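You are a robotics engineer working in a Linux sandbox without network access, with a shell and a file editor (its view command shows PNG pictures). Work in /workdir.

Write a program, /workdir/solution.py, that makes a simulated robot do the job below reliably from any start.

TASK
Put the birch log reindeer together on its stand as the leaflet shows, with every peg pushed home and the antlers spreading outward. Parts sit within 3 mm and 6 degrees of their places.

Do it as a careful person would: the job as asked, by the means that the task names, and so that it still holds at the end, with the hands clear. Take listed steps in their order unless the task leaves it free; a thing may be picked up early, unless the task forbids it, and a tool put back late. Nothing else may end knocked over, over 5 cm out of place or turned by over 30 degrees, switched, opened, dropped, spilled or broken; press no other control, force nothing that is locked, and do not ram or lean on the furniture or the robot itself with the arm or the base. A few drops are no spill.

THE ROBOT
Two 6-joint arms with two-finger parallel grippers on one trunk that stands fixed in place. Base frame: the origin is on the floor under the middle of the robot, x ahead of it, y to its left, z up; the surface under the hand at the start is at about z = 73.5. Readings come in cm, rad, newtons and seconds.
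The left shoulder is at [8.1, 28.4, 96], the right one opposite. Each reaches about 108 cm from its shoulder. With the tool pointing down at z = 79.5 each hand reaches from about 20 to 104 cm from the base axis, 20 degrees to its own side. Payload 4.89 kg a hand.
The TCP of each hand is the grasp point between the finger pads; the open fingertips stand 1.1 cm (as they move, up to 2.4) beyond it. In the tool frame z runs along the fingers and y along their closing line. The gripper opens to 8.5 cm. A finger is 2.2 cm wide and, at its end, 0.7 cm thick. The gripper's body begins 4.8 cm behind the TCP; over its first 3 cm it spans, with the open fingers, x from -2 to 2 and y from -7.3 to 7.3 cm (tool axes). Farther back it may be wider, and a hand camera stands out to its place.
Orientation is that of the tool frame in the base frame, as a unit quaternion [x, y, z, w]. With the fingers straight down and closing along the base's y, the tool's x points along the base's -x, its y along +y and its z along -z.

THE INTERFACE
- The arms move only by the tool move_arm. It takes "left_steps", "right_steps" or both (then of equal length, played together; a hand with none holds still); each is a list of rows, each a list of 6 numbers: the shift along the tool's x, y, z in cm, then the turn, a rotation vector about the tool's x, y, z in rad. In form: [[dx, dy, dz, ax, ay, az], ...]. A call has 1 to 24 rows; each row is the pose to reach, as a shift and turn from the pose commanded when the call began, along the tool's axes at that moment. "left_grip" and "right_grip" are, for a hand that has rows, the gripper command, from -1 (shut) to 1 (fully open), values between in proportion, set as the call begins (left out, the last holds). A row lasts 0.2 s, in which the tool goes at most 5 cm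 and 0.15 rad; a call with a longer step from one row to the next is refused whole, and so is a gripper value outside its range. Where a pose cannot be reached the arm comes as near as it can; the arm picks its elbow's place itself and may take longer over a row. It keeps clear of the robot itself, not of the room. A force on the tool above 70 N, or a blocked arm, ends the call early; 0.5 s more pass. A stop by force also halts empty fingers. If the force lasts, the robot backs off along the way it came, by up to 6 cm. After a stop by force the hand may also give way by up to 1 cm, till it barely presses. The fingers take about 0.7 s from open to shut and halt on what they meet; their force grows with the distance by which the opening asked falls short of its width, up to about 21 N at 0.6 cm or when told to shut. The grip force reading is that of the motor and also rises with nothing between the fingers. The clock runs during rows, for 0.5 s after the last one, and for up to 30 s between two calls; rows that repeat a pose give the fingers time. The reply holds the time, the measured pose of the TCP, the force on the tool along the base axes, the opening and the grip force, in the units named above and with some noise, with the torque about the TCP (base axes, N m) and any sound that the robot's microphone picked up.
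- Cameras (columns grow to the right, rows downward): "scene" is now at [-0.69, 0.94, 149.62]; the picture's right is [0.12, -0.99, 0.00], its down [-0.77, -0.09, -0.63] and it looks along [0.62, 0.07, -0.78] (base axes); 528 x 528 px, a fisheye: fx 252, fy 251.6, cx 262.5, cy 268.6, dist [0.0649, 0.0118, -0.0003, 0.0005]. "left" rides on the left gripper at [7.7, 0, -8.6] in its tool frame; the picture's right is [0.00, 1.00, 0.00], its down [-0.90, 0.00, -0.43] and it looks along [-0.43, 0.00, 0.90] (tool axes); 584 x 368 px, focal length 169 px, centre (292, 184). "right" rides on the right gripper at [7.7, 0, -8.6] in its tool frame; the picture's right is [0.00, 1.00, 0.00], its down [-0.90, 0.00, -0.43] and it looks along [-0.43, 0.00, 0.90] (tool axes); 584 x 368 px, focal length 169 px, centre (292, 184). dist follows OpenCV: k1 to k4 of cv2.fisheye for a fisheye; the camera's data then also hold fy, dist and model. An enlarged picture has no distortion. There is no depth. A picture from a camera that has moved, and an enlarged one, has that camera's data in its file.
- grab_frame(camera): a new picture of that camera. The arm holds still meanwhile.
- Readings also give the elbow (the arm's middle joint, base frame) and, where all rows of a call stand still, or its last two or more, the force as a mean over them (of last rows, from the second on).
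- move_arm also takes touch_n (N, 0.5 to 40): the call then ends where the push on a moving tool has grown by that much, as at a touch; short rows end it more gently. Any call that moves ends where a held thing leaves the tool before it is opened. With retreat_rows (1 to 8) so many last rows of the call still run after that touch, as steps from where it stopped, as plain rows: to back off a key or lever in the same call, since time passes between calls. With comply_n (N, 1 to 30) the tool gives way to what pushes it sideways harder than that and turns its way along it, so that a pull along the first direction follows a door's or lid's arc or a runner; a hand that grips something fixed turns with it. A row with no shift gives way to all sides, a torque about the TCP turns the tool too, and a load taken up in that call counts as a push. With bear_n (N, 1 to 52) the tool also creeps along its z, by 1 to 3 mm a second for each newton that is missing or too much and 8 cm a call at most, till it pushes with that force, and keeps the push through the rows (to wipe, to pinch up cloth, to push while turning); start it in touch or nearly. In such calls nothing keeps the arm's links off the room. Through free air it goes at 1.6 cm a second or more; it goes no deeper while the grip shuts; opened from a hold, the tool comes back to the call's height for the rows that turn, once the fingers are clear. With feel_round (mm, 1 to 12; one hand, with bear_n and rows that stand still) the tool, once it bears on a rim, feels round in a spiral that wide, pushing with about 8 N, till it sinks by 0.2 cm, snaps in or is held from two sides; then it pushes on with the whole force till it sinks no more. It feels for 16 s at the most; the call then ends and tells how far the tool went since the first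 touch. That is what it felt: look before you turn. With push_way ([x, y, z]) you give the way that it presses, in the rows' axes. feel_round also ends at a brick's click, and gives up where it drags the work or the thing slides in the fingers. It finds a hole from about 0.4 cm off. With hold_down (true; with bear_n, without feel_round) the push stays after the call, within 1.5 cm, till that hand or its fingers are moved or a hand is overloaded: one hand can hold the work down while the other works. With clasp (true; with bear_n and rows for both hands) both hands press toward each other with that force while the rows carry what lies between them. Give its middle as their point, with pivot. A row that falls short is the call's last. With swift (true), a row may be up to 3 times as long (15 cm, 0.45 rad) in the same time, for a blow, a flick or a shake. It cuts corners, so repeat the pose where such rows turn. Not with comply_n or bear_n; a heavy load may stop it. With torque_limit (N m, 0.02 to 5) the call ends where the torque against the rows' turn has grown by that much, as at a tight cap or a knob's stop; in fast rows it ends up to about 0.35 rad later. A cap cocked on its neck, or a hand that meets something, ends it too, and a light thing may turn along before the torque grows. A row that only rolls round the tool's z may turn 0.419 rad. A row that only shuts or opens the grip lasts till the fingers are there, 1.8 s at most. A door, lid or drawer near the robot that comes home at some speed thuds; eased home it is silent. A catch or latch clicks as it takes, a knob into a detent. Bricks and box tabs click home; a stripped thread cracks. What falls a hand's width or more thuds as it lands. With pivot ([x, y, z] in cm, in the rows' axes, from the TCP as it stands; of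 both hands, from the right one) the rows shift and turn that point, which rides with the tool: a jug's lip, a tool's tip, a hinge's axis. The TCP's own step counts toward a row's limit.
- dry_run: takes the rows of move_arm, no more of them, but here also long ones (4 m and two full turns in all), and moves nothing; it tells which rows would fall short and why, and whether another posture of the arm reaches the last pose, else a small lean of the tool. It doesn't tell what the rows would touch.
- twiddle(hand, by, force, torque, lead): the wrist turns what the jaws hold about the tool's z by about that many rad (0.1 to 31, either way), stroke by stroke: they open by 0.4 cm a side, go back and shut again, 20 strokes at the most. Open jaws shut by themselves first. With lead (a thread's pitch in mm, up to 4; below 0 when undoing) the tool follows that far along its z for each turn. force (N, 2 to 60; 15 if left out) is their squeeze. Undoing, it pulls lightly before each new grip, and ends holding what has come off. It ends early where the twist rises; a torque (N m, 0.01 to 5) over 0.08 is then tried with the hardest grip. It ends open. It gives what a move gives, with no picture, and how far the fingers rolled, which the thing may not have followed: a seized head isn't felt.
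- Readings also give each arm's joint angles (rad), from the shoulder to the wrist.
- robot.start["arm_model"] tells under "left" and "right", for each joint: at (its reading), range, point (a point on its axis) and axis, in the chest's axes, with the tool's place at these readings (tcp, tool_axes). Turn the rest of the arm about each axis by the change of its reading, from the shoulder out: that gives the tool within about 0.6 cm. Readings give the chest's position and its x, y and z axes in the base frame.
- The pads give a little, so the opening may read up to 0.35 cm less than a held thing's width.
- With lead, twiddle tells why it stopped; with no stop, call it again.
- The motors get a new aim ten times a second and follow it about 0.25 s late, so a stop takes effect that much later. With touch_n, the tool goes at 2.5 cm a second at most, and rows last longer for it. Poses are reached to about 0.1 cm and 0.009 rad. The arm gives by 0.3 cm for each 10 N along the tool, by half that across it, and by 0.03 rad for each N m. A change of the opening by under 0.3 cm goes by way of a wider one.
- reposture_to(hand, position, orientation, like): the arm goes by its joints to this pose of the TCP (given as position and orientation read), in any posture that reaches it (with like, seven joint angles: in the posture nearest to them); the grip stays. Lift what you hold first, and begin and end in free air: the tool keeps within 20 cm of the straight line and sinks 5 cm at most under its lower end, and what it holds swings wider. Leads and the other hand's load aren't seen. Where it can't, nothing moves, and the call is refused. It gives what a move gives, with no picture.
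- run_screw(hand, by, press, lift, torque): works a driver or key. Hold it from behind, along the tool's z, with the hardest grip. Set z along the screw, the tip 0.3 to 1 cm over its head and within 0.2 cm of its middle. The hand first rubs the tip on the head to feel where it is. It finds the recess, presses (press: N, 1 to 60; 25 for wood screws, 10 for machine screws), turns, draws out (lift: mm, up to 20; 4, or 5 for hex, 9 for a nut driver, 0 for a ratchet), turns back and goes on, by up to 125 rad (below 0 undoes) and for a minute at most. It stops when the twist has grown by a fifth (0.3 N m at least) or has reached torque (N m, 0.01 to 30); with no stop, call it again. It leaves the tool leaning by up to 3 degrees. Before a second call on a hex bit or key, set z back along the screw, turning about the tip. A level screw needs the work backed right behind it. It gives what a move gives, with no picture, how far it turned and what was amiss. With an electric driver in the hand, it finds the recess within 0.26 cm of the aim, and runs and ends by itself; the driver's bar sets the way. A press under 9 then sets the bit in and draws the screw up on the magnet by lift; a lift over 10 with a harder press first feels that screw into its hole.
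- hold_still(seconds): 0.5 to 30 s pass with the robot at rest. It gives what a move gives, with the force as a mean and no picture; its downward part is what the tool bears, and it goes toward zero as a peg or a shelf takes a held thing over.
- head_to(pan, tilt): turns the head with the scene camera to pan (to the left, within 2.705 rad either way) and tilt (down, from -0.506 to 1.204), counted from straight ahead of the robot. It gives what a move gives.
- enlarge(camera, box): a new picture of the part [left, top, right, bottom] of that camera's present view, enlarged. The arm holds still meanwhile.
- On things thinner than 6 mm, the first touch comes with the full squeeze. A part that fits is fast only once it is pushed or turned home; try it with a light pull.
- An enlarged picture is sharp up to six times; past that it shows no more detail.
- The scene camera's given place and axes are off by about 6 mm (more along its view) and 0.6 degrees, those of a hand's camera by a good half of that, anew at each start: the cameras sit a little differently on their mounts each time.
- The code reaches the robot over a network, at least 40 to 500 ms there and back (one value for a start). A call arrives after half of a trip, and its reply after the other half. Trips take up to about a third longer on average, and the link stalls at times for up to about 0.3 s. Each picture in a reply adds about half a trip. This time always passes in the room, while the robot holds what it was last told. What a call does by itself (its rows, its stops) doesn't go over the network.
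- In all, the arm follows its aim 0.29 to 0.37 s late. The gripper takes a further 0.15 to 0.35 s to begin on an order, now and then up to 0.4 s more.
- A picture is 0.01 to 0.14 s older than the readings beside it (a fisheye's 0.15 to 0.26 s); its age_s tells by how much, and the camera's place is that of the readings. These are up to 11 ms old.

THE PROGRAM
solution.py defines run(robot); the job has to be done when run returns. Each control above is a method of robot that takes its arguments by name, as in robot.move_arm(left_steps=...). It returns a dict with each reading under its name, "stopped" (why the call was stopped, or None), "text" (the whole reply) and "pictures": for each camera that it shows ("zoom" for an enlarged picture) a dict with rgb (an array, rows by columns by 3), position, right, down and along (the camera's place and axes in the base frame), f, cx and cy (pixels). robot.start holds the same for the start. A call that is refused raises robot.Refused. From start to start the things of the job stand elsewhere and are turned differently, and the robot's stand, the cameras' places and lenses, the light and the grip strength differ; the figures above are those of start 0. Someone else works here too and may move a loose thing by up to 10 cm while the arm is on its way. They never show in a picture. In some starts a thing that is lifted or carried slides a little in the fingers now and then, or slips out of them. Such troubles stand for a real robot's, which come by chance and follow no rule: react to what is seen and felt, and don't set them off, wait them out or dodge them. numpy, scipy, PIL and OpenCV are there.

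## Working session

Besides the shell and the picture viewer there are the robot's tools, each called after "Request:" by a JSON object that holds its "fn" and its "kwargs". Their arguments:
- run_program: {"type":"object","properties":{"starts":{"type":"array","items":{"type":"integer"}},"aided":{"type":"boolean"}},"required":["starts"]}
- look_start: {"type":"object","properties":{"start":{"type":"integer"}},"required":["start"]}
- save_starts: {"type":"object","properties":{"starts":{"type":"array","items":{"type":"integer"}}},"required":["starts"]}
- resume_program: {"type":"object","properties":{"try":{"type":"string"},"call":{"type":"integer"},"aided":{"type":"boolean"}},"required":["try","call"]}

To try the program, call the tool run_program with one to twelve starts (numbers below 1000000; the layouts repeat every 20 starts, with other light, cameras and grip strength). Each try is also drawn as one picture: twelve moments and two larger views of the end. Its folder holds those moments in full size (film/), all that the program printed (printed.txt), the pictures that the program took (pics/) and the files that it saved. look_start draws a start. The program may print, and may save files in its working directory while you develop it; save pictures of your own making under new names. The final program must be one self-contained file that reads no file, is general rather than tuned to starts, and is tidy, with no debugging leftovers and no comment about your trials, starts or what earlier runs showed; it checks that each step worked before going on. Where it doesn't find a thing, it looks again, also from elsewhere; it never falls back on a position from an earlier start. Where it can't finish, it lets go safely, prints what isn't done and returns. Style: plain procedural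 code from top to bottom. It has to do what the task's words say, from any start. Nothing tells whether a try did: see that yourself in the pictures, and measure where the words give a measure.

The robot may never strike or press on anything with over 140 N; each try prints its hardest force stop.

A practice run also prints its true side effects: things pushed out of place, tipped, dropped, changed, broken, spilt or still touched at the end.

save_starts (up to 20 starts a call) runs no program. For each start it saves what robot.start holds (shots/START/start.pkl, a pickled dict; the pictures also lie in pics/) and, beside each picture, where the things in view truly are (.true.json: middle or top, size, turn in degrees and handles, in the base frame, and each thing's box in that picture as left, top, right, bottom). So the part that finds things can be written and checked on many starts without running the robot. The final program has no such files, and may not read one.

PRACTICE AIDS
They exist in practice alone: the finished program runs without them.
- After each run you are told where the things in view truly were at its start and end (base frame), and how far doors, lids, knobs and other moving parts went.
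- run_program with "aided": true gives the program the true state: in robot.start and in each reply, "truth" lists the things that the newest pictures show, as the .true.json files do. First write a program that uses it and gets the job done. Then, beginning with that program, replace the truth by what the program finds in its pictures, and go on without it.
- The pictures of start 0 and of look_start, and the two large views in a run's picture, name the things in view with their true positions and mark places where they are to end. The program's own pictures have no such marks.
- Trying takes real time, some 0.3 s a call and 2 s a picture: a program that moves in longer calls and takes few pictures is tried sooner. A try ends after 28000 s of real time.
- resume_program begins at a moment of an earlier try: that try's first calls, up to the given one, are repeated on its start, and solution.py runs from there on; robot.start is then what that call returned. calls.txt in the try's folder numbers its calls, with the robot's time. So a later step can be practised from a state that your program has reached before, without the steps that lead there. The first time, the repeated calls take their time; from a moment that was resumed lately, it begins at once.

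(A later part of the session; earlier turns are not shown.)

```bash
cd /workdir; cat src/10_geometry.py src/20_parts.py src/40_arms.py
```

```text
"""Puts the birch log reindeer together on its stand: legs, body, neck, head, antlers, nose.

The head camera finds the things on the board. The hand cameras are calibrated on the stand's holes and then
place each part by fitting its outline to their pictures. One hand carries a part while the other watches from
the side, so that peg and hole are lined up by sight before the peg is pushed home.

Lengths are in cm, angles in degrees unless said otherwise, and poses are 4 x 4 matrices.
"""
from contextlib import suppress
from itertools import cycle, islice, product
from types import SimpleNamespace

import cv2
import numpy as np
from scipy.ndimage import maximum_filter, median_filter
from scipy.optimize import least_squares
from scipy.spatial import ConvexHull, KDTree
from scipy.spatial.transform import Rotation, Slerp

# ---------------------------------------------------------------- poses

UP = np.array([0.0, 0.0, 1.0])


def shift(x=0.0, y=0.0, z=0.0):
    pose = np.eye(4)
    pose[:3, 3] = x, y, z
    return pose


def turn(x=0.0, y=0.0, z=0.0):
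    """The pose that turns by a rotation vector."""
    pose = np.eye(4)
    pose[:3, :3] = cv2.Rodrigues(np.radians([x, y, z]))[0]
    return pose


def inverse(pose):
    back = np.eye(4)
    back[:3, :3] = pose[:3, :3].T
    back[:3, 3] = -pose[:3, :3].T @ pose[:3, 3]
    return back


def apply(pose, points):
    return np.asarray(points, float) @ pose[:3, :3].T + pose[:3, 3]


def as_row(pose):
    """A pose as its shift and its rotation vector in rad."""
    return np.r_[pose[:3, 3], Rotation.from_matrix(pose[:3, :3]).as_rotvec()]


def from_row(row):
    return shift(*row[:3]) @ turn(*np.degrees(row[3:]))


def placed_at(pose, point):
    moved = pose.copy()
    moved[:3, 3] = point
    return moved


def nudged(pose, change):
    """A pose shifted and turned about its own origin by a row, along the axes of the frame it is given in."""
    return placed_at(from_row(change) @ pose, pose[:3, 3] + change[:3])


def change_between(start, end):
    """The row by which one pose has to be nudged to become another."""
    return np.r_[end[:3, 3] - start[:3, 3], as_row(end @ inverse(start))[3:]]


def apart(a, b):
    """How far poses differ: (cm, degrees)."""
    cosine = ((a[..., :3, :3] * b[..., :3, :3]).sum(axis=(-2, -1)) - 1) / 2
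    return np.linalg.norm(a[..., :3, 3] - b[..., :3, 3], axis=-1), np.degrees(np.arccos(np.clip(cosine, -1, 1)))


def unit(vectors):
    return vectors / np.maximum(np.linalg.norm(vectors, axis=-1, keepdims=True), 1e-9)


def angle_between(a, b):
    return np.degrees(np.arccos(np.clip(unit(a) @ unit(b), -1, 1)))


def righting(way, to):
    """The least turn that brings one direction to another."""
    axis = np.cross(way, to)
    return turn(*angle_between(way, to) * (unit(axis) if np.linalg.norm(axis) > 1e-6 else np.array([1.0, 0.0, 0.0])))


# ---------------------------------------------------------------- shapes: convex solids and drawn lines


def box(x, y, z):
    return np.array(list(product(x, y, z)), float)


def ring(radius, z=0.0, sides=32):
    angles = (np.arange(sides) + 0.5) * 2 * np.pi / sides
    return np.c_[radius * np.cos(angles), radius * np.sin(angles), np.full(sides, z)]


def oblong(half_x, half_y, z=0.0):
    return np.array([[-half_x, -half_y, z], [half_x, -half_y, z], [half_x, half_y, z], [-half_x, half_y, z]])


def turned_wood(*profile, sides=32):
    """A round piece from its radii and heights."""
    return np.vstack([ring(radius, z, sides) for radius, z in profile])


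def solid(points):
    """A convex solid as its face planes, a ball around it and the heights of its foot and top."""
    middle = (points.min(axis=0) + points.max(axis=0)) / 2
    return {"planes": np.unique(np.round(ConvexHull(points).equations, 4), axis=0), "middle": middle,
            "radius": np.linalg.norm(points - middle, axis=1).max(), "foot": points[:, 2].min(), "top": points[:, 2].max()}


def height_over(piece, points):
    """How far points lie outside a solid at least; below 0 inside it."""
    return (points @ piece["planes"][:, :3].T + piece["planes"][:, 3]).max(axis=1)


def hull_edges(points):
    """The edges of a convex piece: their ends and the normals of the two faces that meet there."""
    hull = ConvexHull(points)
    normals = hull.equations[:, :3]
    return [(*points[np.delete(hull.simplices[i], k)], normals[i], normals[j])
            for i, neighbours in enumerate(hull.neighbors) for k, j in enumerate(neighbours)
            if j > i and normals[i] @ normals[j] < 0.99999]


def edge_samples(edges, spacing):
    """Rows of place, direction, the two face normals and length, spread along edges."""
    samples = []
    for a, b, first, second in edges:
        length = np.linalg.norm(b - a)
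        count = max(1, round(length / spacing))
        places = a + np.outer((np.arange(count) + 0.5) / count, b - a)
        samples.append(np.c_[places, np.tile(np.r_[(b - a) / length, first, second, length / count], (count, 1))])
    return np.vstack(samples)


def shape(pieces, lines=(), spacing=0.12):
    """A thing made of convex pieces, with lines (points, face normal) drawn on them, as points along its edges."""
    solids = [solid(points) for points in pieces]
    drawn = [(a, b, normal, normal) for points, normal in lines
             for a, b in (zip(points, np.roll(points, -1, axis=0)) if len(points) > 2 else [points])]
    samples = edge_samples([edge for points in pieces for edge in hull_edges(points)] + drawn, spacing)
    points, first, second = samples[:, 0:3], samples[:, 6:9], samples[:, 9:12]
    probes = points[np.unique(np.round(points / (3 * spacing)), axis=0, return_index=True)[1]]
    bend = (first * second).sum(axis=1)

    def filled(offset):
        return np.any([height_over(piece, points + offset) < 0 for piece in solids], axis=0)

    flush = np.any([filled(0.04 * unit(beyond - bend[:, None] * face) - 0.015 * face)
                    for face, beyond in ((first, second), (second, first))], axis=0)
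    keep = ~(flush & (np.abs(bend) < 0.9) & ~filled(0.03 * first) & ~filled(0.03 * second))
    corners = np.vstack(pieces)
    return {"points": points[keep], "along": samples[keep, 3:6], "first": first[keep], "second": second[keep],
            "sharp": ((bend < 0.75) | (bend > 0.999999))[keep], "length": samples[keep, 12], "solids": solids,
            "probes": np.vstack([probes, corners]), "corners": corners, **solid(corners)}


def meets_ball(ways, middle, radius):
    """Which lines through the origin, given by their unit directions, pass through a ball."""
    return middle @ middle - (ways @ middle) ** 2 < radius ** 2


def hidden(points, eye, form):
    """Which points lie behind a shape, as seen from the eye; all in the shape's frame."""
    behind = np.zeros(len(points), bool)
    ways = unit(points - eye)
    for piece in form["solids"]:
        near = np.flatnonzero(meets_ball(ways, piece["middle"] - eye, piece["radius"]) & ~behind)
        normals, offsets = piece["planes"][:, :3], piece["planes"][:, 3:] + 0.015
        eye_over = normals @ eye[:, None] + offsets
        facing = eye_over[:, 0] > 0
        if len(near) and facing.any():
            over = normals @ points[near].T + offsets
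            under, beyond = np.minimum(over[facing], 0), np.maximum(over[~facing], 0)
            leaves = (under / (under - eye_over[facing])).min(axis=0)
            enters = (beyond / (beyond - eye_over[~facing] + 1e-9)).max(axis=0, initial=0)
            behind[near] = leaves > enters
    return behind


def covered(points, eye, bodies):
    """Which points lie behind one of the bodies (shape, pose), as seen from the eye."""
    behind = np.zeros(len(points), bool)
    ways = unit(points - eye)
    for form, pose in bodies:
        near = meets_ball(ways, apply(pose, form["middle"]) - eye, form["radius"]) & ~behind
        if near.any():
            back = inverse(pose)
            behind[near] = hidden(apply(back, points[near]), apply(back, eye), form)
    return behind


def room_for_points(points, form, most):
    """The gap between points and a shape, in the shape's frame; no more than most is told."""
    for piece in form["solids"]:
        near = points[np.linalg.norm(points - piece["middle"], axis=1) < piece["radius"] + max(most, 0)]
        if len(near):
            most = min(most, height_over(piece, near).min())
    return most


def room_between(movers, bodies, most=2.0):
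    """The least gap between two lists of bodies (shape, pose); no more than most is told."""
    for (form, pose), (other, its_pose) in product(movers, bodies):
        relative = inverse(its_pose) @ pose
        if height_over(other, apply(relative, [form["middle"]]))[0] < form["radius"] + most:
            most = room_for_points(apply(relative, form["probes"]), other, most)
            most = room_for_points(apply(inverse(relative), other["probes"]), form, most)
    return most


# ---------------------------------------------------------------- the kit
# The board's frame lies on its top under the stand, with x toward the reindeer's tail. A part's frame lies on
# the face that meets its host, and every part goes in along its own -z.

DOWN = turn(y=180)
TABLE_HEIGHT, BOARD_THICKNESS, STAND_HEIGHT = 73.5, 0.9, 2.0
BOARD_EDGES = np.array([[-44, 44], [-22, 35.5]])
BARE_STAND = np.array([8.5, 5.32, 1])
LEG_HOLES = np.array([[-4, 1.15, 0], [4, 1.15, 0], [-4, -1.15, 0], [4, -1.15, 0]], float)
LEG_TOPS = solid(box((-5, 5), (-2.5, 2.5), (5, 7)))


def square_peg(half_x, half_y, foot, tip, chamfer=0.13):
    shoulder = tip - chamfer * np.sign(tip - foot)
    return np.vstack([oblong(half_x, half_y, foot), oblong(half_x, half_y, shoulder),
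                      oblong(half_x - chamfer, half_y - chamfer, tip)])


def planed_log(half_length, radius, axis, top):
    """A round log along x that is planed flat below and above."""
    angles = np.linspace(np.arcsin(-axis / radius), np.arcsin((top - axis) / radius), 17)
    return np.array([[x, side * radius * np.cos(angle), axis + radius * np.sin(angle)]
                     for x in (-half_length, half_length) for side in (-1, 1) for angle in angles])


def strip(half_length, half_width, z):
    """The borders of the bare wood along a log's flat."""
    return [(box((-half_length, half_length), [y], [z]), UP if z else -UP) for y in (-half_width, half_width)]


def board_shape():
    slab = box(*BOARD_EDGES, (-BOARD_THICKNESS, 0))
    leg_rack, antler_rack = box((16.1, 33.9), (5.6, 8.4), (0, 1.6)), box((24, 32), (-8.4, -5.6), (0, 1.4))
    neck_holder, nose_block = box((14.45, 17.7), (-9.6, -6.4), (0, 1.5)), box((-31, -28.6), (-8.2, -5.8), (0, 3.4))
    return shape([slab, leg_rack, antler_rack, neck_holder, nose_block], spacing=0.3)


def leaflet_shape():
    """The leaning card with its prop, from the middle of its lower front edge."""
    return shape([np.vstack([box((-21, 21), (0, 19.3), [0]), box((-21, 21), (14, 15), [26.5])])], spacing=0.3)


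def stand_shape():
    disc = turned_wood((1, -STAND_HEIGHT), (1, 0), sides=48) * [8.92, 5.59, 1]
    return shape([disc], [(ring(1, sides=48) * BARE_STAND, UP)] + [(ring(0.41) + hole, UP) for hole in LEG_HOLES])


def leg_shape():
    twig = turned_wood((0.7, 0), (0.77, 0.03), (0.8, 0.1), (0.8, 5.9), (0.77, 5.97), (0.7, 6), sides=24)
    pegs = turned_wood((0.23, -1.1), (0.395, -0.92), (0.395, 6.92), (0.23, 7.1), sides=24)
    return shape([twig, pegs], [(ring(0.41, 0), -UP), (ring(0.41, 6), UP)])


def body_shape():
    tail = apply(shift(5.82, 0, 4.54) @ turn(y=33), turned_wood((0.4, -0.4), (0.67, 0), (0.66, 0.66), (0.05, 2.05), sides=16))
    holes = [(oblong(0.47, 0.47, 4.4) + [-4.3, 0, 0], UP)] + [(ring(0.43) + hole, -UP) for hole in LEG_HOLES]
    return shape([planed_log(6.25, 2.7, 1.9, 4.4), tail], holes + strip(6.25, 0.82, 4.4))


def neck_shape():
    barrel = turned_wood((0.92, 0), (1.075, 0.07), (1.14, 0.22), (1.14, 2.18), (1.075, 2.33), (0.92, 2.4))
    return shape([barrel, square_peg(0.455, 0.455, 0, -1.0), square_peg(0.455, 0.455, 2.4, 3.4)], spacing=0.08)


def head_shape():
    ear = turned_wood((0.18, 0), (0.49, 0.54), (0.1, 1.42), sides=16)
    ears = [apply(shift(2.5, side * 1.65, 2.39) @ turn(x=-60 * side), ear) for side in (-1, 1)]
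    holes = [(oblong(0.31, 0.37, 3.3) + [1.61, side * 0.62, 0], UP) for side in (-1, 1)]
    holes += [(oblong(0.48, 0.48) + [0.5, 0, 0], -UP),
              (apply(shift(-3.1, 0, 1.46) @ turn(y=90), ring(0.32)), np.array([-1.0, 0.0, 0.0]))]
    return shape([planed_log(3.1, 2.0, 1.65, 3.3)] + ears, holes + strip(3.1, 0.91, 3.3) + strip(3.1, 0.91, 0))


def antler_shape():
    """Flat in y, spreading toward x."""

    def tine(*ends):
        return np.array([[x + a, y, z + b] for x, z in ends for a, b, _ in ring(0.4, sides=12) for y in (-0.295, 0.295)])

    fork, crown = (0.375, 1.56), (1.89, 3.31)
    stem = np.vstack([oblong(0.4, 0.295), tine(fork)])
    return shape([square_peg(0.35, 0.275, 0, -0.95, 0.02), stem, tine(fork, crown), tine((0.65, 2.11), (0.51, 4.46)),
                  tine(crown, (2.605, 5.96)), tine(crown, (3.98, 4.09))], spacing=0.08)


def nose_shape():
    ball = turned_wood(*[(0.885 * np.cos(a), 0.88 + 0.885 * np.sin(a)) for a in np.linspace(-1.5, 1.5, 13)], sides=24)
    peg = turned_wood((0.3, 0.3), (0.3, -1.305), (0.185, -1.46), sides=24)
    return shape([ball, peg], [(ring(0.31, 0.06), -UP)], spacing=0.08)


def spins(count):
    return np.array([turn(z=360 * step / count) for step in range(count)])


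def with_flips(turns, length):
    return np.vstack([turns, shift(z=length) @ DOWN @ turns])


def poses_on_floor(form, middle, alike, downs):
    """The poses of a shape over a floor with each of some directions downward, leaving out those that look alike."""
    poses, known = [], np.zeros((0, 3))
    for down in downs:
        if np.all(known @ down < np.cos(np.radians(14))):
            known = np.vstack([known, alike[:, :3, :3] @ down])
            poses.append(shift(z=((form["corners"] - middle) @ down).max()) @ righting(down, -UP) @ shift(*-middle))
    return poses


def resting_poses(form, middle, alike):
    """The poses in which a shape with this centre of mass stays put for sure, may come to rest, and may lean."""
    planes = form["planes"][np.argsort(form["planes"][:, 2])]
    heights = -(planes[:, :3] @ middle + planes[:, 3])

    def stands_on(down, height, footing):
        return height_over(form, middle + apply(righting(UP, down), ring(footing, height, 8))).max() < 0.003

    firm, low = [], []
    for down, height in zip(planes[:, :3], heights):
        if stands_on(down, height, 0.0 if height < heights.min() + 0.05 else 0.8):
            firm.append(down)
        if height < heights.min() + 1.2 and stands_on(down, height, 0.0):
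            low.append(down)
    rests = poses_on_floor(form, middle, alike, low + firm)
    any_way = [(spin @ turn(x=tilt))[:3, 2] for tilt in (90, 75, 105, 60, 120, 45, 135, 30, 150, 15, 165, 0, 180) for spin in spins(24)]
< truncated lines 348-401 >
...17.5 + 5 * i, 7, 1.6)) for i, hole in enumerate(LEG_HOLES)]
    return steps + [
        ("body", "body", "stand", shift(z=6.0), None),
        ("neck", "neck", "body", shift(-4.3, 0, 4.28), None),
        ("head", "head", "neck", shift(-0.5, 0, 2.28), None),
        ("first antler", "antler", "head", shift(1.61, 0.62, 3.3) @ turn(z=90), shift(30.5, -7, 1.4) @ turn(z=90)),
        ("second antler", "antler", "head", shift(1.61, -0.62, 3.3) @ turn(z=-90), shift(25.5, -7, 1.4) @ turn(z=-90)),
        ("nose", "nose", "head", shift(-3.1, 0, 1.46) @ turn(y=-90), shift(-31.08, -7, 2.38) @ turn(y=-90)),
    ]


# ---------------------------------------------------------------- the arms

HANDS = ("left", "right")
OTHER = {"left": "right", "right": "left"}
SIDE = {"left": 1, "right": -1}
WIDEST = 8.5
CAMERA_PLACE = np.array([7.7, 0.0, -8.7])
CAMERA_AXES = turn(y=-25.56) @ turn(z=90)
TRAVEL_ROOM = 1.7
CLOSE_ROOM = 0.6
LINK_ROOM = 7.0
UPPER_ARM = shape([turned_wood((9.5, -9), (9.5, 45), sides=12)], spacing=3)
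SIDE_ROOM = 65.0  # from the board's middle to where a wall may stand beside the table


class Trouble(Exception):
    """A step has not worked."""


def call(job, control, **arguments):
    """Calls a control of the robot and keeps the newest readings."""
    try:
        reply = getattr(job.robot, control)(**arguments)
    except job.robot.Refused as refusal:
        raise Trouble(f"{control} was refused: {refusal}") from refusal
    if "left_position" in reply:
        job.reading = reply
    return reply


def tool_pose(job, hand):
    pose = shift(*job.reading[hand + "_position"])
    pose[:3, :3] = Rotation.from_quat(job.reading[hand + "_orientation"]).as_matrix()
    return pose


def opening(job, hand):
    return job.reading[hand + "_gripper_width"]


def lean(pose):
    """How far a tool is from pointing straight down."""
    return np.degrees(np.arccos(np.clip(-pose[..., 2, 2], -1, 1)))


def fingertip(width):
    """How far the fingertips stand beyond the TCP at an opening."""
    return np.sqrt(5.7 ** 2 - (width / 2 - 0.55) ** 2) - 3.23


def gripper_shape(job, width):
    """The hand with its camera and wrist at an opening."""
    width = round(float(np.clip(width, 0, WIDEST)), 1)
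    if width not in job.grippers:
        half, tip = width / 2, fingertip(width)
        finger = [box((-1.1, 1.1), (half, half + 0.72), (tip - 3.9, tip)),
                  box((-0.9, 0.9), (half + 0.7, half + 1.5), (tip - 4.2, tip - 0.7)),
                  np.vstack([box((-1.95, 1.95), (half + 0.1, half + 1.7), [tip - 3.9]),
                             box((-1.95, 1.95), (0.6, min(half + 4.5, 7.3)), (tip - 7.3, -8.0))])]
        hand = [box((-2, 2), (-3, 3), (-8, -4.8)), turned_wood((4.3, -7.8), (4.8, -22), sides=12),
                box((3.5, 9.8), (-2.2, 2.2), (-13, -7.9))]
        job.grippers[width] = shape(finger + [piece * [1, -1, 1] for piece in finger] + hand, spacing=0.2)
    return job.grippers[width]


def things(job, *left_out):
    """The things that stand where they were last seen, as bodies (shape, pose)."""
    return [(job.kinds[name].form, pose) for name, pose in job.poses.items() if name not in left_out]


def hand_bodies(job, hand, pose=None):
    """A hand and what it holds, where it is or at a pose."""
    pose = tool_pose(job, hand) if pose is None else pose
    bodies = [(gripper_shape(job, opening(job, hand)), pose)]
    if job.held and job.held.hand == hand:
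        bodies.append((job.kinds[job.held.name].form, pose @ job.held.pose))
    return bodies


def room(job, movers, bodies):
    """The least gap between bodies that move and the others, the table included."""
    lowest = min(apply(pose, form["corners"])[:, 2].min() for form, pose in movers)
    return room_between(movers, bodies, min(TRAVEL_ROOM + 0.3, lowest - TABLE_HEIGHT))


def read_arm(start, hand):
    """An arm's joints in the base frame."""
    model = start["arm_model"][hand]
    chest = shift(*start["chest position"])
    chest[:3, :3] = np.transpose(start["chest axes"])
    tool = shift(*model["tcp"])
    tool[:3, :3] = Rotation.from_matrix(np.transpose(model["tool_axes"])).as_matrix()
    return SimpleNamespace(at=np.array(model["at"]), limits=np.array(model["range"]), tool=chest @ tool,
                           points=apply(chest, model["point"]), axes=unit(np.array(model["axis"])) @ chest[:3, :3].T)


def arm_posture(arm, joints):
    """The tool's pose and each joint's point and axis at these joint angles."""
    motion, points, axes = np.eye(4), [], []
    for point, axis, angle in zip(arm.points, arm.axes, joints - arm.at):
        points.append(apply(motion, point))
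        axes.append(motion[:3, :3] @ axis)
        step = turn(*np.degrees(angle * axis))
        motion = motion @ placed_at(step, point - step[:3, :3] @ point)
    return motion @ arm.tool, np.array(points), np.array(axes)


def upper_arm(job, hand):
    """The link from a shoulder to its elbow, as a body (shape, pose)."""
    points = arm_posture(job.arms[hand], np.array(job.reading[hand + "_joint angles"]))[1]
    return UPPER_ARM, shift(*points[1]) @ righting(UP, points[3] - points[0])


def joints_for(arm, joints, target):
    """The joint angles next to the given ones that put the tool at a pose, or None."""
    for _ in range(25):
        tool, points, axes = arm_posture(arm, joints)
        miss = change_between(tool, target) * [1, 1, 1, 30, 30, 30]
        if np.linalg.norm(miss) < 0.2:
            return joints
        jacobian = np.c_[np.cross(axes, tool[:3, 3] - points), 30 * axes].T
        step = jacobian.T @ np.linalg.solve(jacobian @ jacobian.T + 2 * np.eye(6), miss)
        joints = joints + step / max(1.0, np.abs(step).max() / 0.4)
    return None


def link_points(arm, joints):
    """Points along the forearm and the wrist."""
    _, points, axes = arm_posture(arm, joints)
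    corners = [points[3], points[4], points[5], points[5] + axes[5] * ((points[6] - points[5]) @ axes[5])]
    return np.vstack([np.linspace(a, b, 6) for a, b in zip(corners, corners[1:])])


def link_room(job, links, bodies):
    """How far the middle of an arm's links keeps from bodies, the table and the walls, up to what is needed."""
    gaps = [room_for_points(apply(inverse(pose), links), form, LINK_ROOM) for form, pose in bodies]
    if "board" in job.poses:
        gaps.append(SIDE_ROOM - np.abs(apply(inverse(job.poses["board"]), links)[:, 0]).max())
    return min(LINK_ROOM, links[:, 2].min() - TABLE_HEIGHT - 2, *gaps)


def room_lacking(job, arm, joints, bodies):
    """The shares of room that a posture lacks at its links, its joints' limits and the wrist's dead point."""
    moving = arm.limits[:, 1] > arm.limits[:, 0]
    to_limits = np.minimum(joints - arm.limits[:, 0], arm.limits[:, 1] - joints)[moving].min()
    axes = arm_posture(arm, joints)[2]
    to_dead_point = np.cross(axes[4], axes[6]) @ axes[5] * np.sign(np.cross(arm.axes[4], arm.axes[6]) @ arm.axes[5])
    shares = [link_room(job, link_points(arm, joints), bodies) / LINK_ROOM, to_limits / 0.1, to_dead_point / 0.35]
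    return 1 - np.minimum(shares, 1)


def posture_for(arm, target):
    """The joint angles that put the tool at a pose with elbow and wrist bent as at the start, or None."""
    upright = placed_at(righting(target[:3, 2], -UP) @ target, target[:3, 3] - 14 * (target[:3, 2] + UP))
    joints = joints_for(arm, arm.at, upright)
    joints = None if joints is None else joints_for(arm, joints, target)
    return None if joints is None else np.r_[joints[:-1], (joints[-1] + np.pi) % (2 * np.pi) - np.pi]


def in_reach(job, hand, pose, bodies):
    """Whether an arm can hold its tool at a pose."""
    joints = posture_for(job.arms[hand], pose)
    return joints is not None and not room_lacking(job, job.arms[hand], joints, bodies).any()


def leg_of_way(start, end, step, twist, via=()):
    """Poses from one to another, at most a step (cm) and a twist (rad) apart, turned on the way like other poses."""
    turns = Rotation.from_matrix(np.array([start, *via, end])[:, :3, :3])
    angles = np.r_[0, np.cumsum((turns[1:] * turns[:-1].inv()).magnitude() + 1e-6)]
    way = end[:3, 3] - start[:3, 3]
    count = int(np.ceil(max(1.5 * np.linalg.norm(way) / step, angles[-1] / twist)))
    parts = np.arange(1, count + 1) / count
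    poses = np.tile(np.eye(4), (count, 1, 1))
    poses[:, :3, :3] = Slerp(angles / angles[-1], turns)(parts).as_matrix()
    poses[:, :3, 3] = start[:3, 3] + np.outer(parts ** 2 * (3 - 2 * parts), way)
    return list(poses)


def way_is_free(job, hand, legs):
    """Whether a hand, its load and its arm pass all things along legs (start, end, turns, room needed)."""
    arm, joints = job.arms[hand], np.array(job.reading[hand + "_joint angles"])
    bodies = things(job) + hand_bodies(job, OTHER[hand])
    lacking = room_lacking(job, arm, joints, bodies)
    allowed = lacking + 0.1 * (lacking > 0)
    for start, end, via, needed in legs:
        for pose in leg_of_way(start, end, 2.0, 0.15, via):
            joints = joints_for(arm, joints, pose)
            if joints is None or np.any(room_lacking(job, arm, joints, bodies) > allowed):
                return False
            if room(job, hand_bodies(job, hand, pose), bodies) < needed:
                return False
    return True


def robot_agrees(job, hand, poses):
    """Whether the robot itself expects to reach these poses one after another."""
    rows = [np.zeros(6)]
    for i in np.unique(np.linspace(0, len(poses) - 1, 12).round().astype(int)):
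        row = as_row(inverse(tool_pose(job, hand)) @ poses[i])
        if np.linalg.norm(row[3:] - rows[-1][3:]) > np.pi:
            row[3:] -= 2 * np.pi * unit(row[3:])
        rows.append(row)
    return "fall short" not in call(job, "dry_run", **{hand + "_steps": np.array(rows[1:]).tolist()})["text"]


def ways_out(job, hand, pose, bodies, needed):
    """Poses next to a hand's pose, this one first, to which it can slide and from which it can rise freely."""
    backs = [pose @ shift(z=-back) for back in (0, 6, 12) if not back or lean(pose) > 20]
    for out in backs + [shift(*side) @ pose for radius in (3, 7) for side in ring(radius, sides=8)]:
        steps = leg_of_way(pose, out, 2.0, 1.0) + [shift(z=rise) @ out for rise in (1.5, 3, 5, 8, 12)]
        if all(room(job, hand_bodies(job, hand, step), bodies) >= needed for step in steps):
            yield out


def find_way(job, hand, target, onward=None):
    """Poses that take a hand to a target clear of all things, straight or over the top; None if there are none."""
    arm, start, joints = job.arms[hand], tool_pose(job, hand), np.array(job.reading[hand + "_joint angles"])
    bodies = things(job) + hand_bodies(job, OTHER[hand])
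    leaving, arriving = (min(CLOSE_ROOM, room(job, hand_bodies(job, hand, pose), bodies) - 0.1) for pose in (start, target))
    posture = posture_for(arm, target)
    if arriving < 0.1 or posture is None:
        return None
    near = apart(start, target)[0] < 3 and np.abs(posture - joints).max() < 0.4
    via = [] if near else [arm_posture(arm, each)[0] for each in np.linspace(joints, posture, 6)[1:-1]]
    ways = [[(start, target, via, min(leaving, arriving) if near else TRAVEL_ROOM)]]
    outs, befores = (list(islice(ways_out(job, hand, pose, bodies, needed), 2 if lean(pose) > 20 else 1)) or [pose]
                     for pose, needed in ((start, leaving), (target, arriving)))
    for rise, out, before in product((0, 4, 9, 15, 24), outs, befores):
        height = max(out[2, 3], before[2, 3]) + rise
        up, over = (placed_at(pose, [pose[0, 3], pose[1, 3], height]) for pose in (out, before))
        ways.append([(start, out, [], leaving), (out, up, [], leaving), (up, over, via, TRAVEL_ROOM),
                     (over, before, [], arriving), (before, target, [], arriving)])
    for legs in ways:
        legs = [leg for leg in legs if not np.allclose(*leg[:2])] or legs
        if way_is_free(job, hand, legs):
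            poses = [pose for a, b, turns, _ in legs for pose in leg_of_way(a, b, 4.5, 0.14, turns)]
            if near and onward is None or robot_agrees(job, hand, poses + ([] if onward is None else [onward])):
                return poses
            break
    return None


def follow(job, hand, poses, **options):
    """Moves a hand through poses; gives the reason if it was stopped on the way."""
    poses = [tool_pose(job, hand)] + poses
    for first in range(0, len(poses) - 1, 20):
        rows = [as_row(inverse(poses[first]) @ pose).tolist() for pose in poses[first + 1:first + 21]]
        stopped = call(job, "move_arm", **{hand + "_steps": rows}, **options)["stopped"]
        if stopped:
            return stopped
    return None


def slide(job, hand, target, step=1.0, **options):
    """Moves a hand straight to a pose near by; gives the reason if it was stopped."""
    poses = leg_of_way(tool_pose(job, hand), target, step, 0.08)
    return follow(job, hand, poses, **options)


def set_opening(job, hand, width):
    """Opens or shuts the fingers where the hand stands."""
    if width == 0 or abs(opening(job, hand) - width) > 0.15:
        grip = float(np.clip(2 * width / WIDEST - 1, -1, 1))
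        call(job, "move_arm", **{hand + "_steps": [[0.0] * 6], hand + "_grip": grip})


def check_hold(job):
    """Makes sure that the part in hand is still between the fingers."""
    held = job.held
    if held and opening(job, held.hand) < min(held.width - 0.45, 0.6 * held.width + 0.1) + 0.15 * (held.width < 1):
        job.held = None
        job.fallen.add(held.name)
        raise Trouble(f"the {held.name} has left the fingers")


def take_way(job, hand, poses):
    stopped = follow(job, hand, poses)
    check_hold(job)
    if stopped or apart(tool_pose(job, hand), poses[-1])[0] > 1.0:
        raise Trouble(f"the {hand} hand did not get to its place: {stopped or 'it fell short'}")


def travel(job, hand, target):
    poses = find_way(job, hand, target)
    if poses is None:
        raise Trouble(f"there is no free way for the {hand} hand")
    take_way(job, hand, poses)


def park(job, hand):
    """Takes a hand up and out to its own side, out of the other's way and the head camera's sight."""
    out = max(32, 40 + SIDE[hand] * job.poses["board"][1, 3]) if "board" in job.poses else 32
    place = shift(46, SIDE[hand] * out, 109) @ DOWN
    if apart(tool_pose(job, hand), place)[0] > 2:
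        travel(job, hand, place)


def withdraw(job):
    """Lifts both hands off the work and parks them; one that is held up at first goes after the other."""
    for hand in HANDS * 2:
        lifted = shift(z=4) @ tool_pose(job, hand)
        before, after = (room(job, hand_bodies(job, hand, pose), things(job)) for pose in (None, lifted))
        if lifted[2, 3] < TABLE_HEIGHT + 15 and after >= min(before, 0.5):
            slide(job, hand, lifted, touch_n=10)
    for hand in HANDS:
        with suppress(Trouble):
            park(job, hand)
    for hand in HANDS:
        park(job, hand)
```

```bash
cd /workdir; sed -n 120,189p src/20_parts.py; cat src/30_vision.py
```

```text
    firm, low = [], []
    for down, height in zip(planes[:, :3], heights):
        if stands_on(down, height, 0.0 if height < heights.min() + 0.05 else 0.8):
            firm.append(down)
        if height < heights.min() + 1.2 and stands_on(down, height, 0.0):
            low.append(down)
    rests = poses_on_floor(form, middle, alike, low + firm)
    any_way = [(spin @ turn(x=tilt))[:3, 2] for tilt in (90, 75, 105, 60, 120, 45, 135, 30, 150, 15, 165, 0, 180) for spin in spins(24)]
    leanings = poses_on_floor(form, middle, alike, low + firm + any_way)[len(rests):]
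    return poses_on_floor(form, middle, alike, firm), rests, leanings


def kind(form, tint, middle, alike, peg=0.0, grips=()):
    """A sort of thing.

    alike are the turns that leave it looking the same, and peg is how deep it goes into its host. A grip is a
    tool pose on the part, the part's width there, how far the fingertips reach past it, and a cost. The tool
    may also be pitched about its closing line, turned half round and set off to the side.
    """
    middle = np.array(middle, float)
    variants = [(turn(y=pitch) @ swap @ shift(x=aside), 1.2 * abs(aside) ** 3)
                for pitch, swap, aside in product(range(-180, 180, 15), spins(2), (0, -0.6, 0.6, -0.95, 0.95))]
    grasps = [(pose @ variant, width, depth, cost + extra) for pose, width, depth, cost in grips for variant, extra in variants]
    firm_rests, rests, leanings = resting_poses(form, middle, alike)
    return SimpleNamespace(form=form, tint=tint, middle=middle, alike=alike, peg=peg, firm_rests=firm_rests, rests=rests,
                           leanings=leanings, grasps=[np.array(column) for column in zip(*grasps)])


def log_grips(radius, axis, top, places, rolls):
    """Grips across a planed log: on its round sides, rolled by these angles, and on its two flats."""
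    return [(shift(x, 0, axis) @ turn(x=roll) @ DOWN, 2 * radius, axis - 0.35, abs(x - places[0]) + abs(roll) / 15)
            for x in places for roll in rolls] + [(shift(x, 0, top / 2) @ turn(x=90) @ DOWN, top, 1.1, 2.0) for x in places]


def kit():
    """The sorts of things on the board."""
    half_round = spins(24)[:12]
    leg_grips = [(spin @ shift(z=z) @ DOWN, 1.6, 1.3, 0.0) for spin in half_round for z in (4.9, 1.1)]
    body_grips = log_grips(2.7, 1.9, 4.4, (0, -1.5, 1.5, -4), (0, -18, 18, -36, 36, -54, 54))
    neck_grips = [(spin @ shift(z=z) @ DOWN, 2.3, 0.85, abs(z - 1.2)) for spin in half_round for z in (1.2, 0.8, 1.6)]
    head_grips = log_grips(2.0, 1.65, 3.3, (0.2, -1.2), (0, -20, 20, -40, 40, -58, 58))
    head_grips += [(shift(z=1.65) @ turn(z=90) @ DOWN, 6.2, 1.3, 10.0)]
    antler_grips = [(shift(1.1, 0, 2.9) @ DOWN, 0.6, 1.3, 0.0)]
    antler_grips += [(shift(x, 0, z) @ turn(y=slant) @ turn(z=90) @ DOWN, width, 0.8, cost) for x, z, slant, width, cost in
                     ((2.26, 3.99, -3.4, 4.25, 2.0), (0, 0.3, 0, 0.8, 6.0), (2.5, 5.6, 15, 0.8, 6.0), (3.7, 3.99, 69.5, 0.8, 6.0))]
    nose_grips = [(spin @ shift(z=0.88) @ DOWN, 1.8, 0.9, 0.0) for spin in half_round]
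    return {
        "board": kind(board_shape(), "dark", (0, 0, 0), spins(1)),
        "leaflet": kind(leaflet_shape(), "bark", (0, 9, 8), spins(1)),
        "stand": kind(stand_shape(), "dark", (0, 0, -1), spins(2)),
        "leg": kind(leg_shape(), "bark", (0, 0, 3), with_flips(spins(24), 6), 1.1, leg_grips),
        "body": kind(body_shape(), "bark", (0, 0, 2.1), spins(1), 1.1, body_grips),
        "neck": kind(neck_shape(), "red", (0, 0, 1.2), with_flips(spins(4), 2.4), 1.12, neck_grips),
        "head": kind(head_shape(), "bark", (0, 0, 1.65), spins(1), 1.12, head_grips),
        "antler": kind(antler_shape(), "dark", (1.3, 0, 2.7), spins(1), 0.95, antler_grips),
        "nose": kind(nose_shape(), "red", (0, 0, 0.6), spins(24), 1.46, nose_grips),
    }


def leaflet_steps():
    """The parts in the leaflet's order: (name, sort, host, seat on the host, seat in the board's holders)."""
    steps = [(f"leg {i + 1}", "leg", "stand", shift(*hole), shift(17.5 + 5 * i, 7, 1.6)) for i, hole in enumerate(LEG_HOLES)]
    return steps + [
        ("body", "body", "stand", shift(z=6.0), None),
        ("neck", "neck", "body", shift(-4.3, 0, 4.28), None),
        ("head", "head", "neck", shift(-0.5, 0, 2.28), None),
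        ("first antler", "antler", "head", shift(1.61, 0.62, 3.3) @ turn(z=90), shift(30.5, -7, 1.4) @ turn(z=90)),
        ("second antler", "antler", "head", shift(1.61, -0.62, 3.3) @ turn(z=-90), shift(25.5, -7, 1.4) @ turn(z=-90)),
        ("nose", "nose", "head", shift(-3.1, 0, 1.46) @ turn(y=-90), shift(-31.08, -7, 2.38) @ turn(y=-90)),
    ]


# ---------------------------------------------------------------- outlines in pictures
# A view holds a camera's pose, focal length, centre and size, the bodies that stand in its sight, and its image.
# The poses fitted in a view are given in the frame of its carrier: the base, or the tool that holds the part.


def project(view, points):
    """Pixel places (column, row) of points in a view."""
    local = apply(inverse(view["pose"]), points)
    return local[..., :2] / np.maximum(local[..., 2:], 0.1) * view["f"] + view["centre"]


def in_frame(view, places, border=4):
    return np.all((places > border) & (places < view["size"] - 1 - border), axis=-1)


def is_free(view, places):
    """Which pixel places lie in a view, and off the edges there that known things have claimed."""
    free = in_frame(view, places)
    if "claimed" in view:
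        free[free] = ~view["claimed"][tuple(np.round(places[free]).astype(int).T[::-1])]
    return free


def read_pixels(image, places):
    places = np.asarray(places, np.float32)
    return cv2.remap(image, places[..., 0], places[..., 1], cv2.INTER_LINEAR, borderMode=cv2.BORDER_REPLICATE)


def outline(form, pose, view, whole=False):
    """The visible edge points of a shape in its own frame, the way across each edge and the length it stands for."""
    eye = apply(inverse(pose), view["pose"][:3, 3])
    sight = unit(eye - form["points"])
    first, second = (sight * form["first"]).sum(axis=1), (sight * form["second"]).sum(axis=1)
    keep = np.flatnonzero(np.where(form["sharp"], np.maximum(first, second) > 0.05, first * second < 0))
    if not whole:
        keep = keep[is_free(view, project(view, apply(pose, form["points"][keep])))]
        keep = keep[~covered(apply(pose, form["points"][keep]), view["pose"][:3, 3], view["hiders"])]
    keep = keep[~hidden(form["points"][keep], eye, form)]
    across = np.cross(form["along"][keep], sight[keep])
    length = form["length"][keep] * np.linalg.norm(across, axis=1)
    rounded = np.cross(np.cross(sight[keep], form["first"][keep] + form["second"][keep]), sight[keep])
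    return form["points"][keep], unit(np.where(form["sharp"][keep, None], across, rounded)), length


def share_in_sight(form, pose, view):
    """How much of a shape's outline is in the picture and not hidden by other bodies."""
    return outline(form, pose, view)[2].sum() / (outline(form, pose, view, whole=True)[2].sum() + 1e-6)


def edge_normals(view, points, across):
    """Pixel places of edge points, the unit normals of the edges there, and pixels per cm along these."""
    places = project(view, points)
    tangents = np.cross(unit(points - view["pose"][:3, 3]), across)
    normals = unit(project(view, points + 0.01 * tangents) - places)[:, ::-1] * [1, -1]
    scale = ((project(view, points + 0.01 * across) - places) * normals).sum(axis=1) / 0.01
    return places, normals * np.sign(scale)[:, None], np.abs(scale)


def edge_strength(change):
    """How strong an edge is from the relative change of colour over it; hue counts more than shade."""
    shade = change.mean(axis=-1)
    return np.hypot(shade, 2.5 * np.linalg.norm(change - shade[..., None], axis=-1))


def clearness(strength):
    return strength ** 2 / (strength ** 2 + 0.05 ** 2)


def edges_near(view, places, normals, reach):
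    """Edges in the picture along the normals: their distances in pixels and how clear they are (0 to 1)."""
    steps = np.arange(-reach - 2, reach + 3, dtype=float)
    spots = places[:, None] + steps[None, :, None] * normals[:, None]
    profiles = read_pixels(view["image"], spots)
    strength = edge_strength((profiles[:, 2:] - profiles[:, :-2]) / 2 / (cv2.blur(profiles, (7, 1))[:, 1:-1] + 12))
    before, here, after = strength[:, :-2], strength[:, 1:-1], strength[:, 2:]
    peak = (here >= before) & (here > after)
    distance = steps[2:-2] + np.where(peak, 0.5 * (after - before) / np.maximum(2 * here - before - after, 1e-6), 0)
    return distance, np.where(peak, clearness(here), 0.0) * is_free(view, spots[:, 2:-2])


def edge_equations(seen, pose, view, slack):
    """For each point of an outline: the way to its edge, a weight, the edge's support, its length and the Jacobian."""
    carrier = view["carrier"]
    points, across, length = seen
    if len(points) < 3:
        return np.zeros((0, 10))
    points, across = apply(pose, points), across @ pose[:3, :3].T
    places, normals, scale = edge_normals(view, apply(carrier, points), across @ carrier[:3, :3].T)
    width = np.maximum(slack * scale, 1.0)[:, None]
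    distance, clear = edges_near(view, places, normals, int(min(2.5 * np.median(width), 60)) + 1)
    support = clear * np.exp(-0.5 * (distance / width) ** 2)
    offset = (support ** 2 * distance).sum(axis=1) / ((support ** 2).sum(axis=1) + 1e-12) / scale
    best = support.max(axis=1)
    weight = best * length / 0.3 * (scale / width[:, 0]) ** 2
    return np.c_[offset, weight, best, length, across, np.cross(points - pose[:3, 3], across)]


def fit(form, guess, views, spread, slack=0.3):
    """The pose near a guess at which a shape's outline lies on the views' edges, and how well it does (0 to 1).

    spread is how far the guess may be off: three shifts and three turns. slack is how far from the outline
    edges are looked for at first.
    """
    firmness = np.diag(1 / np.maximum(np.r_[spread[:3], np.radians(spread[3:])], 1e-5) ** 2)
    pose = guess
    while True:
        outlines = [outline(form, view["carrier"] @ pose, view) for view in views]
        for _ in range(3):
            terms = np.vstack([edge_equations(seen, pose, view, slack) for seen, view in zip(outlines, views)])
            if len(terms) < 12:
                return guess, 0.0
            (offset, weight, support, length), jacobian = terms[:, :4].T, terms[:, 4:]
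            normal = jacobian.T @ (weight[:, None] * jacobian) + firmness
            pull = jacobian.T @ (weight * offset) - firmness @ change_between(guess, pose)
            pose = nudged(pose, np.linalg.solve(normal, pull))
        if slack <= 0.031:
            return pose, support @ length / length.sum()
        slack = max(0.03, slack * 0.6)


def weakest_side(form, pose, view):
    """How well a shape's outline lies on edges in the direction where it does so least (0 to 1)."""
    terms = edge_equations(outline(form, pose, view), pose, view, 0.03)
    normals = unit(terms[:, 4:7] @ view["pose"][:3, :2])
    weights = (normals @ ring(1, sides=24)[:12, :2].T) ** 8 * terms[:, 3:4]
    return (terms[:, 2] @ weights / (weights.sum(axis=0) + 0.1)).min()


def best_fit(form, guesses, views, spread, slack=0.3, enough=1.0):
    """The best of the fits from several guesses, or the first that is good enough."""
    best = (None, -1.0)
    for guess in guesses:
        best = max(best, fit(form, guess, views, spread, slack), key=lambda found: found[1])
        if best[1] >= enough:
            break
    return best


def edge_maps(view, point, cell):
    """Maps of how clear an edge is for eight normals, at about two pixels a cell, and the matrix that projects onto them."""
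    depth = apply(inverse(view["pose"]), point)[2]
    scale = min(1.0, 2.5 / cell * depth / view["f"])
    image = cv2.resize(view["image"], None, fx=scale, fy=scale, interpolation=cv2.INTER_AREA)
    level = cv2.blur(image, (5, 5)) + 12
    along_x, along_y = (cv2.Sobel(image, -1, *order, scale=1 / 8) / level for order in ((1, 0), (0, 1)))
    strength = np.array([edge_strength(along_x * np.cos(a) + along_y * np.sin(a)) for a in np.arange(8) * np.pi / 8])
    strongest = strength.max(axis=0) + 1e-6
    maps = clearness(strongest) * (strength / strongest) ** 6
    if "claimed" in view:
        maps *= 1 - cv2.resize(view["claimed"].astype(np.float32), image.shape[1::-1])
    maps = np.array([cv2.GaussianBlur(cv2.dilate(each, np.ones((3, 3))), (0, 0), 0.8) for each in maps])
    lens = np.c_[view["f"] * scale * np.eye(2), (view["centre"] + 0.5) * scale + 1]
    return np.pad(maps, ((0, 0), (1, 1), (1, 1))), np.vstack([lens, UP]) @ view["pose"][:3, :3].T


def slide_outlines(form, poses, view, reach, cell, count):
    """Slides each pose about on its level to where its outline meets the most edges; gives the best few."""
    maps, lens = edge_maps(view, poses[0][:3, 3], cell)
    (height, width), eye = maps.shape[1:], view["pose"][:3, 3]
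    span = np.arange(-reach, reach + cell / 2, cell)
    offsets = box(span, span, [0])
    slides = (lens @ offsets.T).astype(np.float32)[:, :, None]
    outlines, ranked = {}, []
    for pose in poses:
        own_eye = apply(inverse(pose), eye)
        side = tuple(np.round(5 * unit(own_eye - form["middle"])))
        if side not in outlines:
            points, across, length = outline(form, pose, view, whole=True)
            sample = np.searchsorted(np.cumsum(length), (np.arange(90) + 0.5) / 90 * length.sum())
            outlines[side] = points[sample], np.cross(across[sample], own_eye - points[sample]), length.sum()
        points, tangents, length = outlines[side]
        seen, way = lens @ (apply(pose, points) - eye).T, lens @ pose[:3, :3] @ tangents.T
        layers = np.round(np.arctan2(*(way[:2] * seen[2] - seen[:2] * way[2])) / (-np.pi / 8)).astype(np.int32) % 8
        columns, rows, depths = slides + seen.astype(np.float32)[:, None]
        columns, rows = (columns / depths).clip(0, width - 1), (rows / depths).clip(0, height - 1)
        scores = maps.take((layers * height + rows.astype(np.int32)) * width + columns.astype(np.int32)).mean(axis=1)
        ranked.append(((scores.max() - scores.mean()) * length ** 0.5, shift(*offsets[scores.argmax()]) @ pose))
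    return [pose for _, pose in sorted(ranked, key=lambda entry: -entry[0])[:count]]


def without_known_edges(view, point):
    """A view toward a point in which the outlines of the bodies known to stand there do not count as edges."""
    free = np.ones(view["size"][::-1], np.uint8)
    for body in view["hiders"]:
        points = outline(*body, dict(view, hiders=[other for other in view["hiders"] if other is not body]))[0]
        free[tuple(np.round(project(view, apply(body[1], points))).astype(int).T[::-1])] = 0
    gap = cv2.distanceTransform(free, cv2.DIST_L2, 3) / view["f"] * np.linalg.norm(point - view["pose"][:3, 3])
    return dict(view, claimed=gap < 0.2)


def tinted_spots(view, board, stand, tint, size):
    """Places on and around the board where the picture differs from the ground by a tint, the likeliest first."""
    cell = 0.4
    xs, ys = np.arange(-54, 54, cell), np.arange(*BOARD_EDGES[1] + [0.6, -0.6], cell)
    zones = np.tile(np.digitize(xs, BOARD_EDGES[0])[:, None], len(ys))
    grid = apply(board, box(xs, ys, [0.05]))
    on_stand = np.linalg.norm((apply(inverse(stand), grid) / BARE_STAND)[:, :2], axis=1) < 0.97
    grid[on_stand, 2] += STAND_HEIGHT
    zones[on_stand.reshape(zones.shape)] = 3
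    on_wood = zones % 2 == 1
    places = project(view, grid)
    known = (covered(grid, view["pose"][:3, 3], view["hiders"]) | ~in_frame(view, places)).reshape(zones.shape)
    known[np.abs(np.abs(xs) - BOARD_EDGES[0, 1]) < 0.6] = True
    colours = np.log(read_pixels(view["image"], places.reshape(*zones.shape, 2)) + 8)
    for zone in np.unique(zones[~known]):
        colours[zones == zone] -= np.median(colours[(zones == zone) & ~known], axis=0)
    colours[known] = 0
    red, green, blue = np.moveaxis(colours - median_filter(colours, (91, 1, 1), mode="constant"), -1, 0)
    bark_on_wood = np.min([(blue - red) / 0.25, (0.9 - blue + red) / 0.2, (blue + 0.1) / 0.3], axis=0)
    likeness = {"bark": np.where(on_wood, bark_on_wood, (red - 0.25) / 0.5), "red": (red - green - 0.15) / 0.4,
                "dark": np.where(on_wood, -(red + 0.35), red - blue - 0.2) / 0.4}[tint]
    likeness = likeness.clip(0, 1) * np.where(on_wood, 1.0, 0.6) * ~maximum_filter(known, 3)
    likeness = cv2.GaussianBlur(likeness, (0, 0), size / cell / 3)
    peaks = np.flatnonzero((likeness == maximum_filter(likeness, int(2 * size / cell))) & (likeness > 0.04))
    return grid[peaks[np.argsort(-likeness.ravel()[peaks])]]
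```

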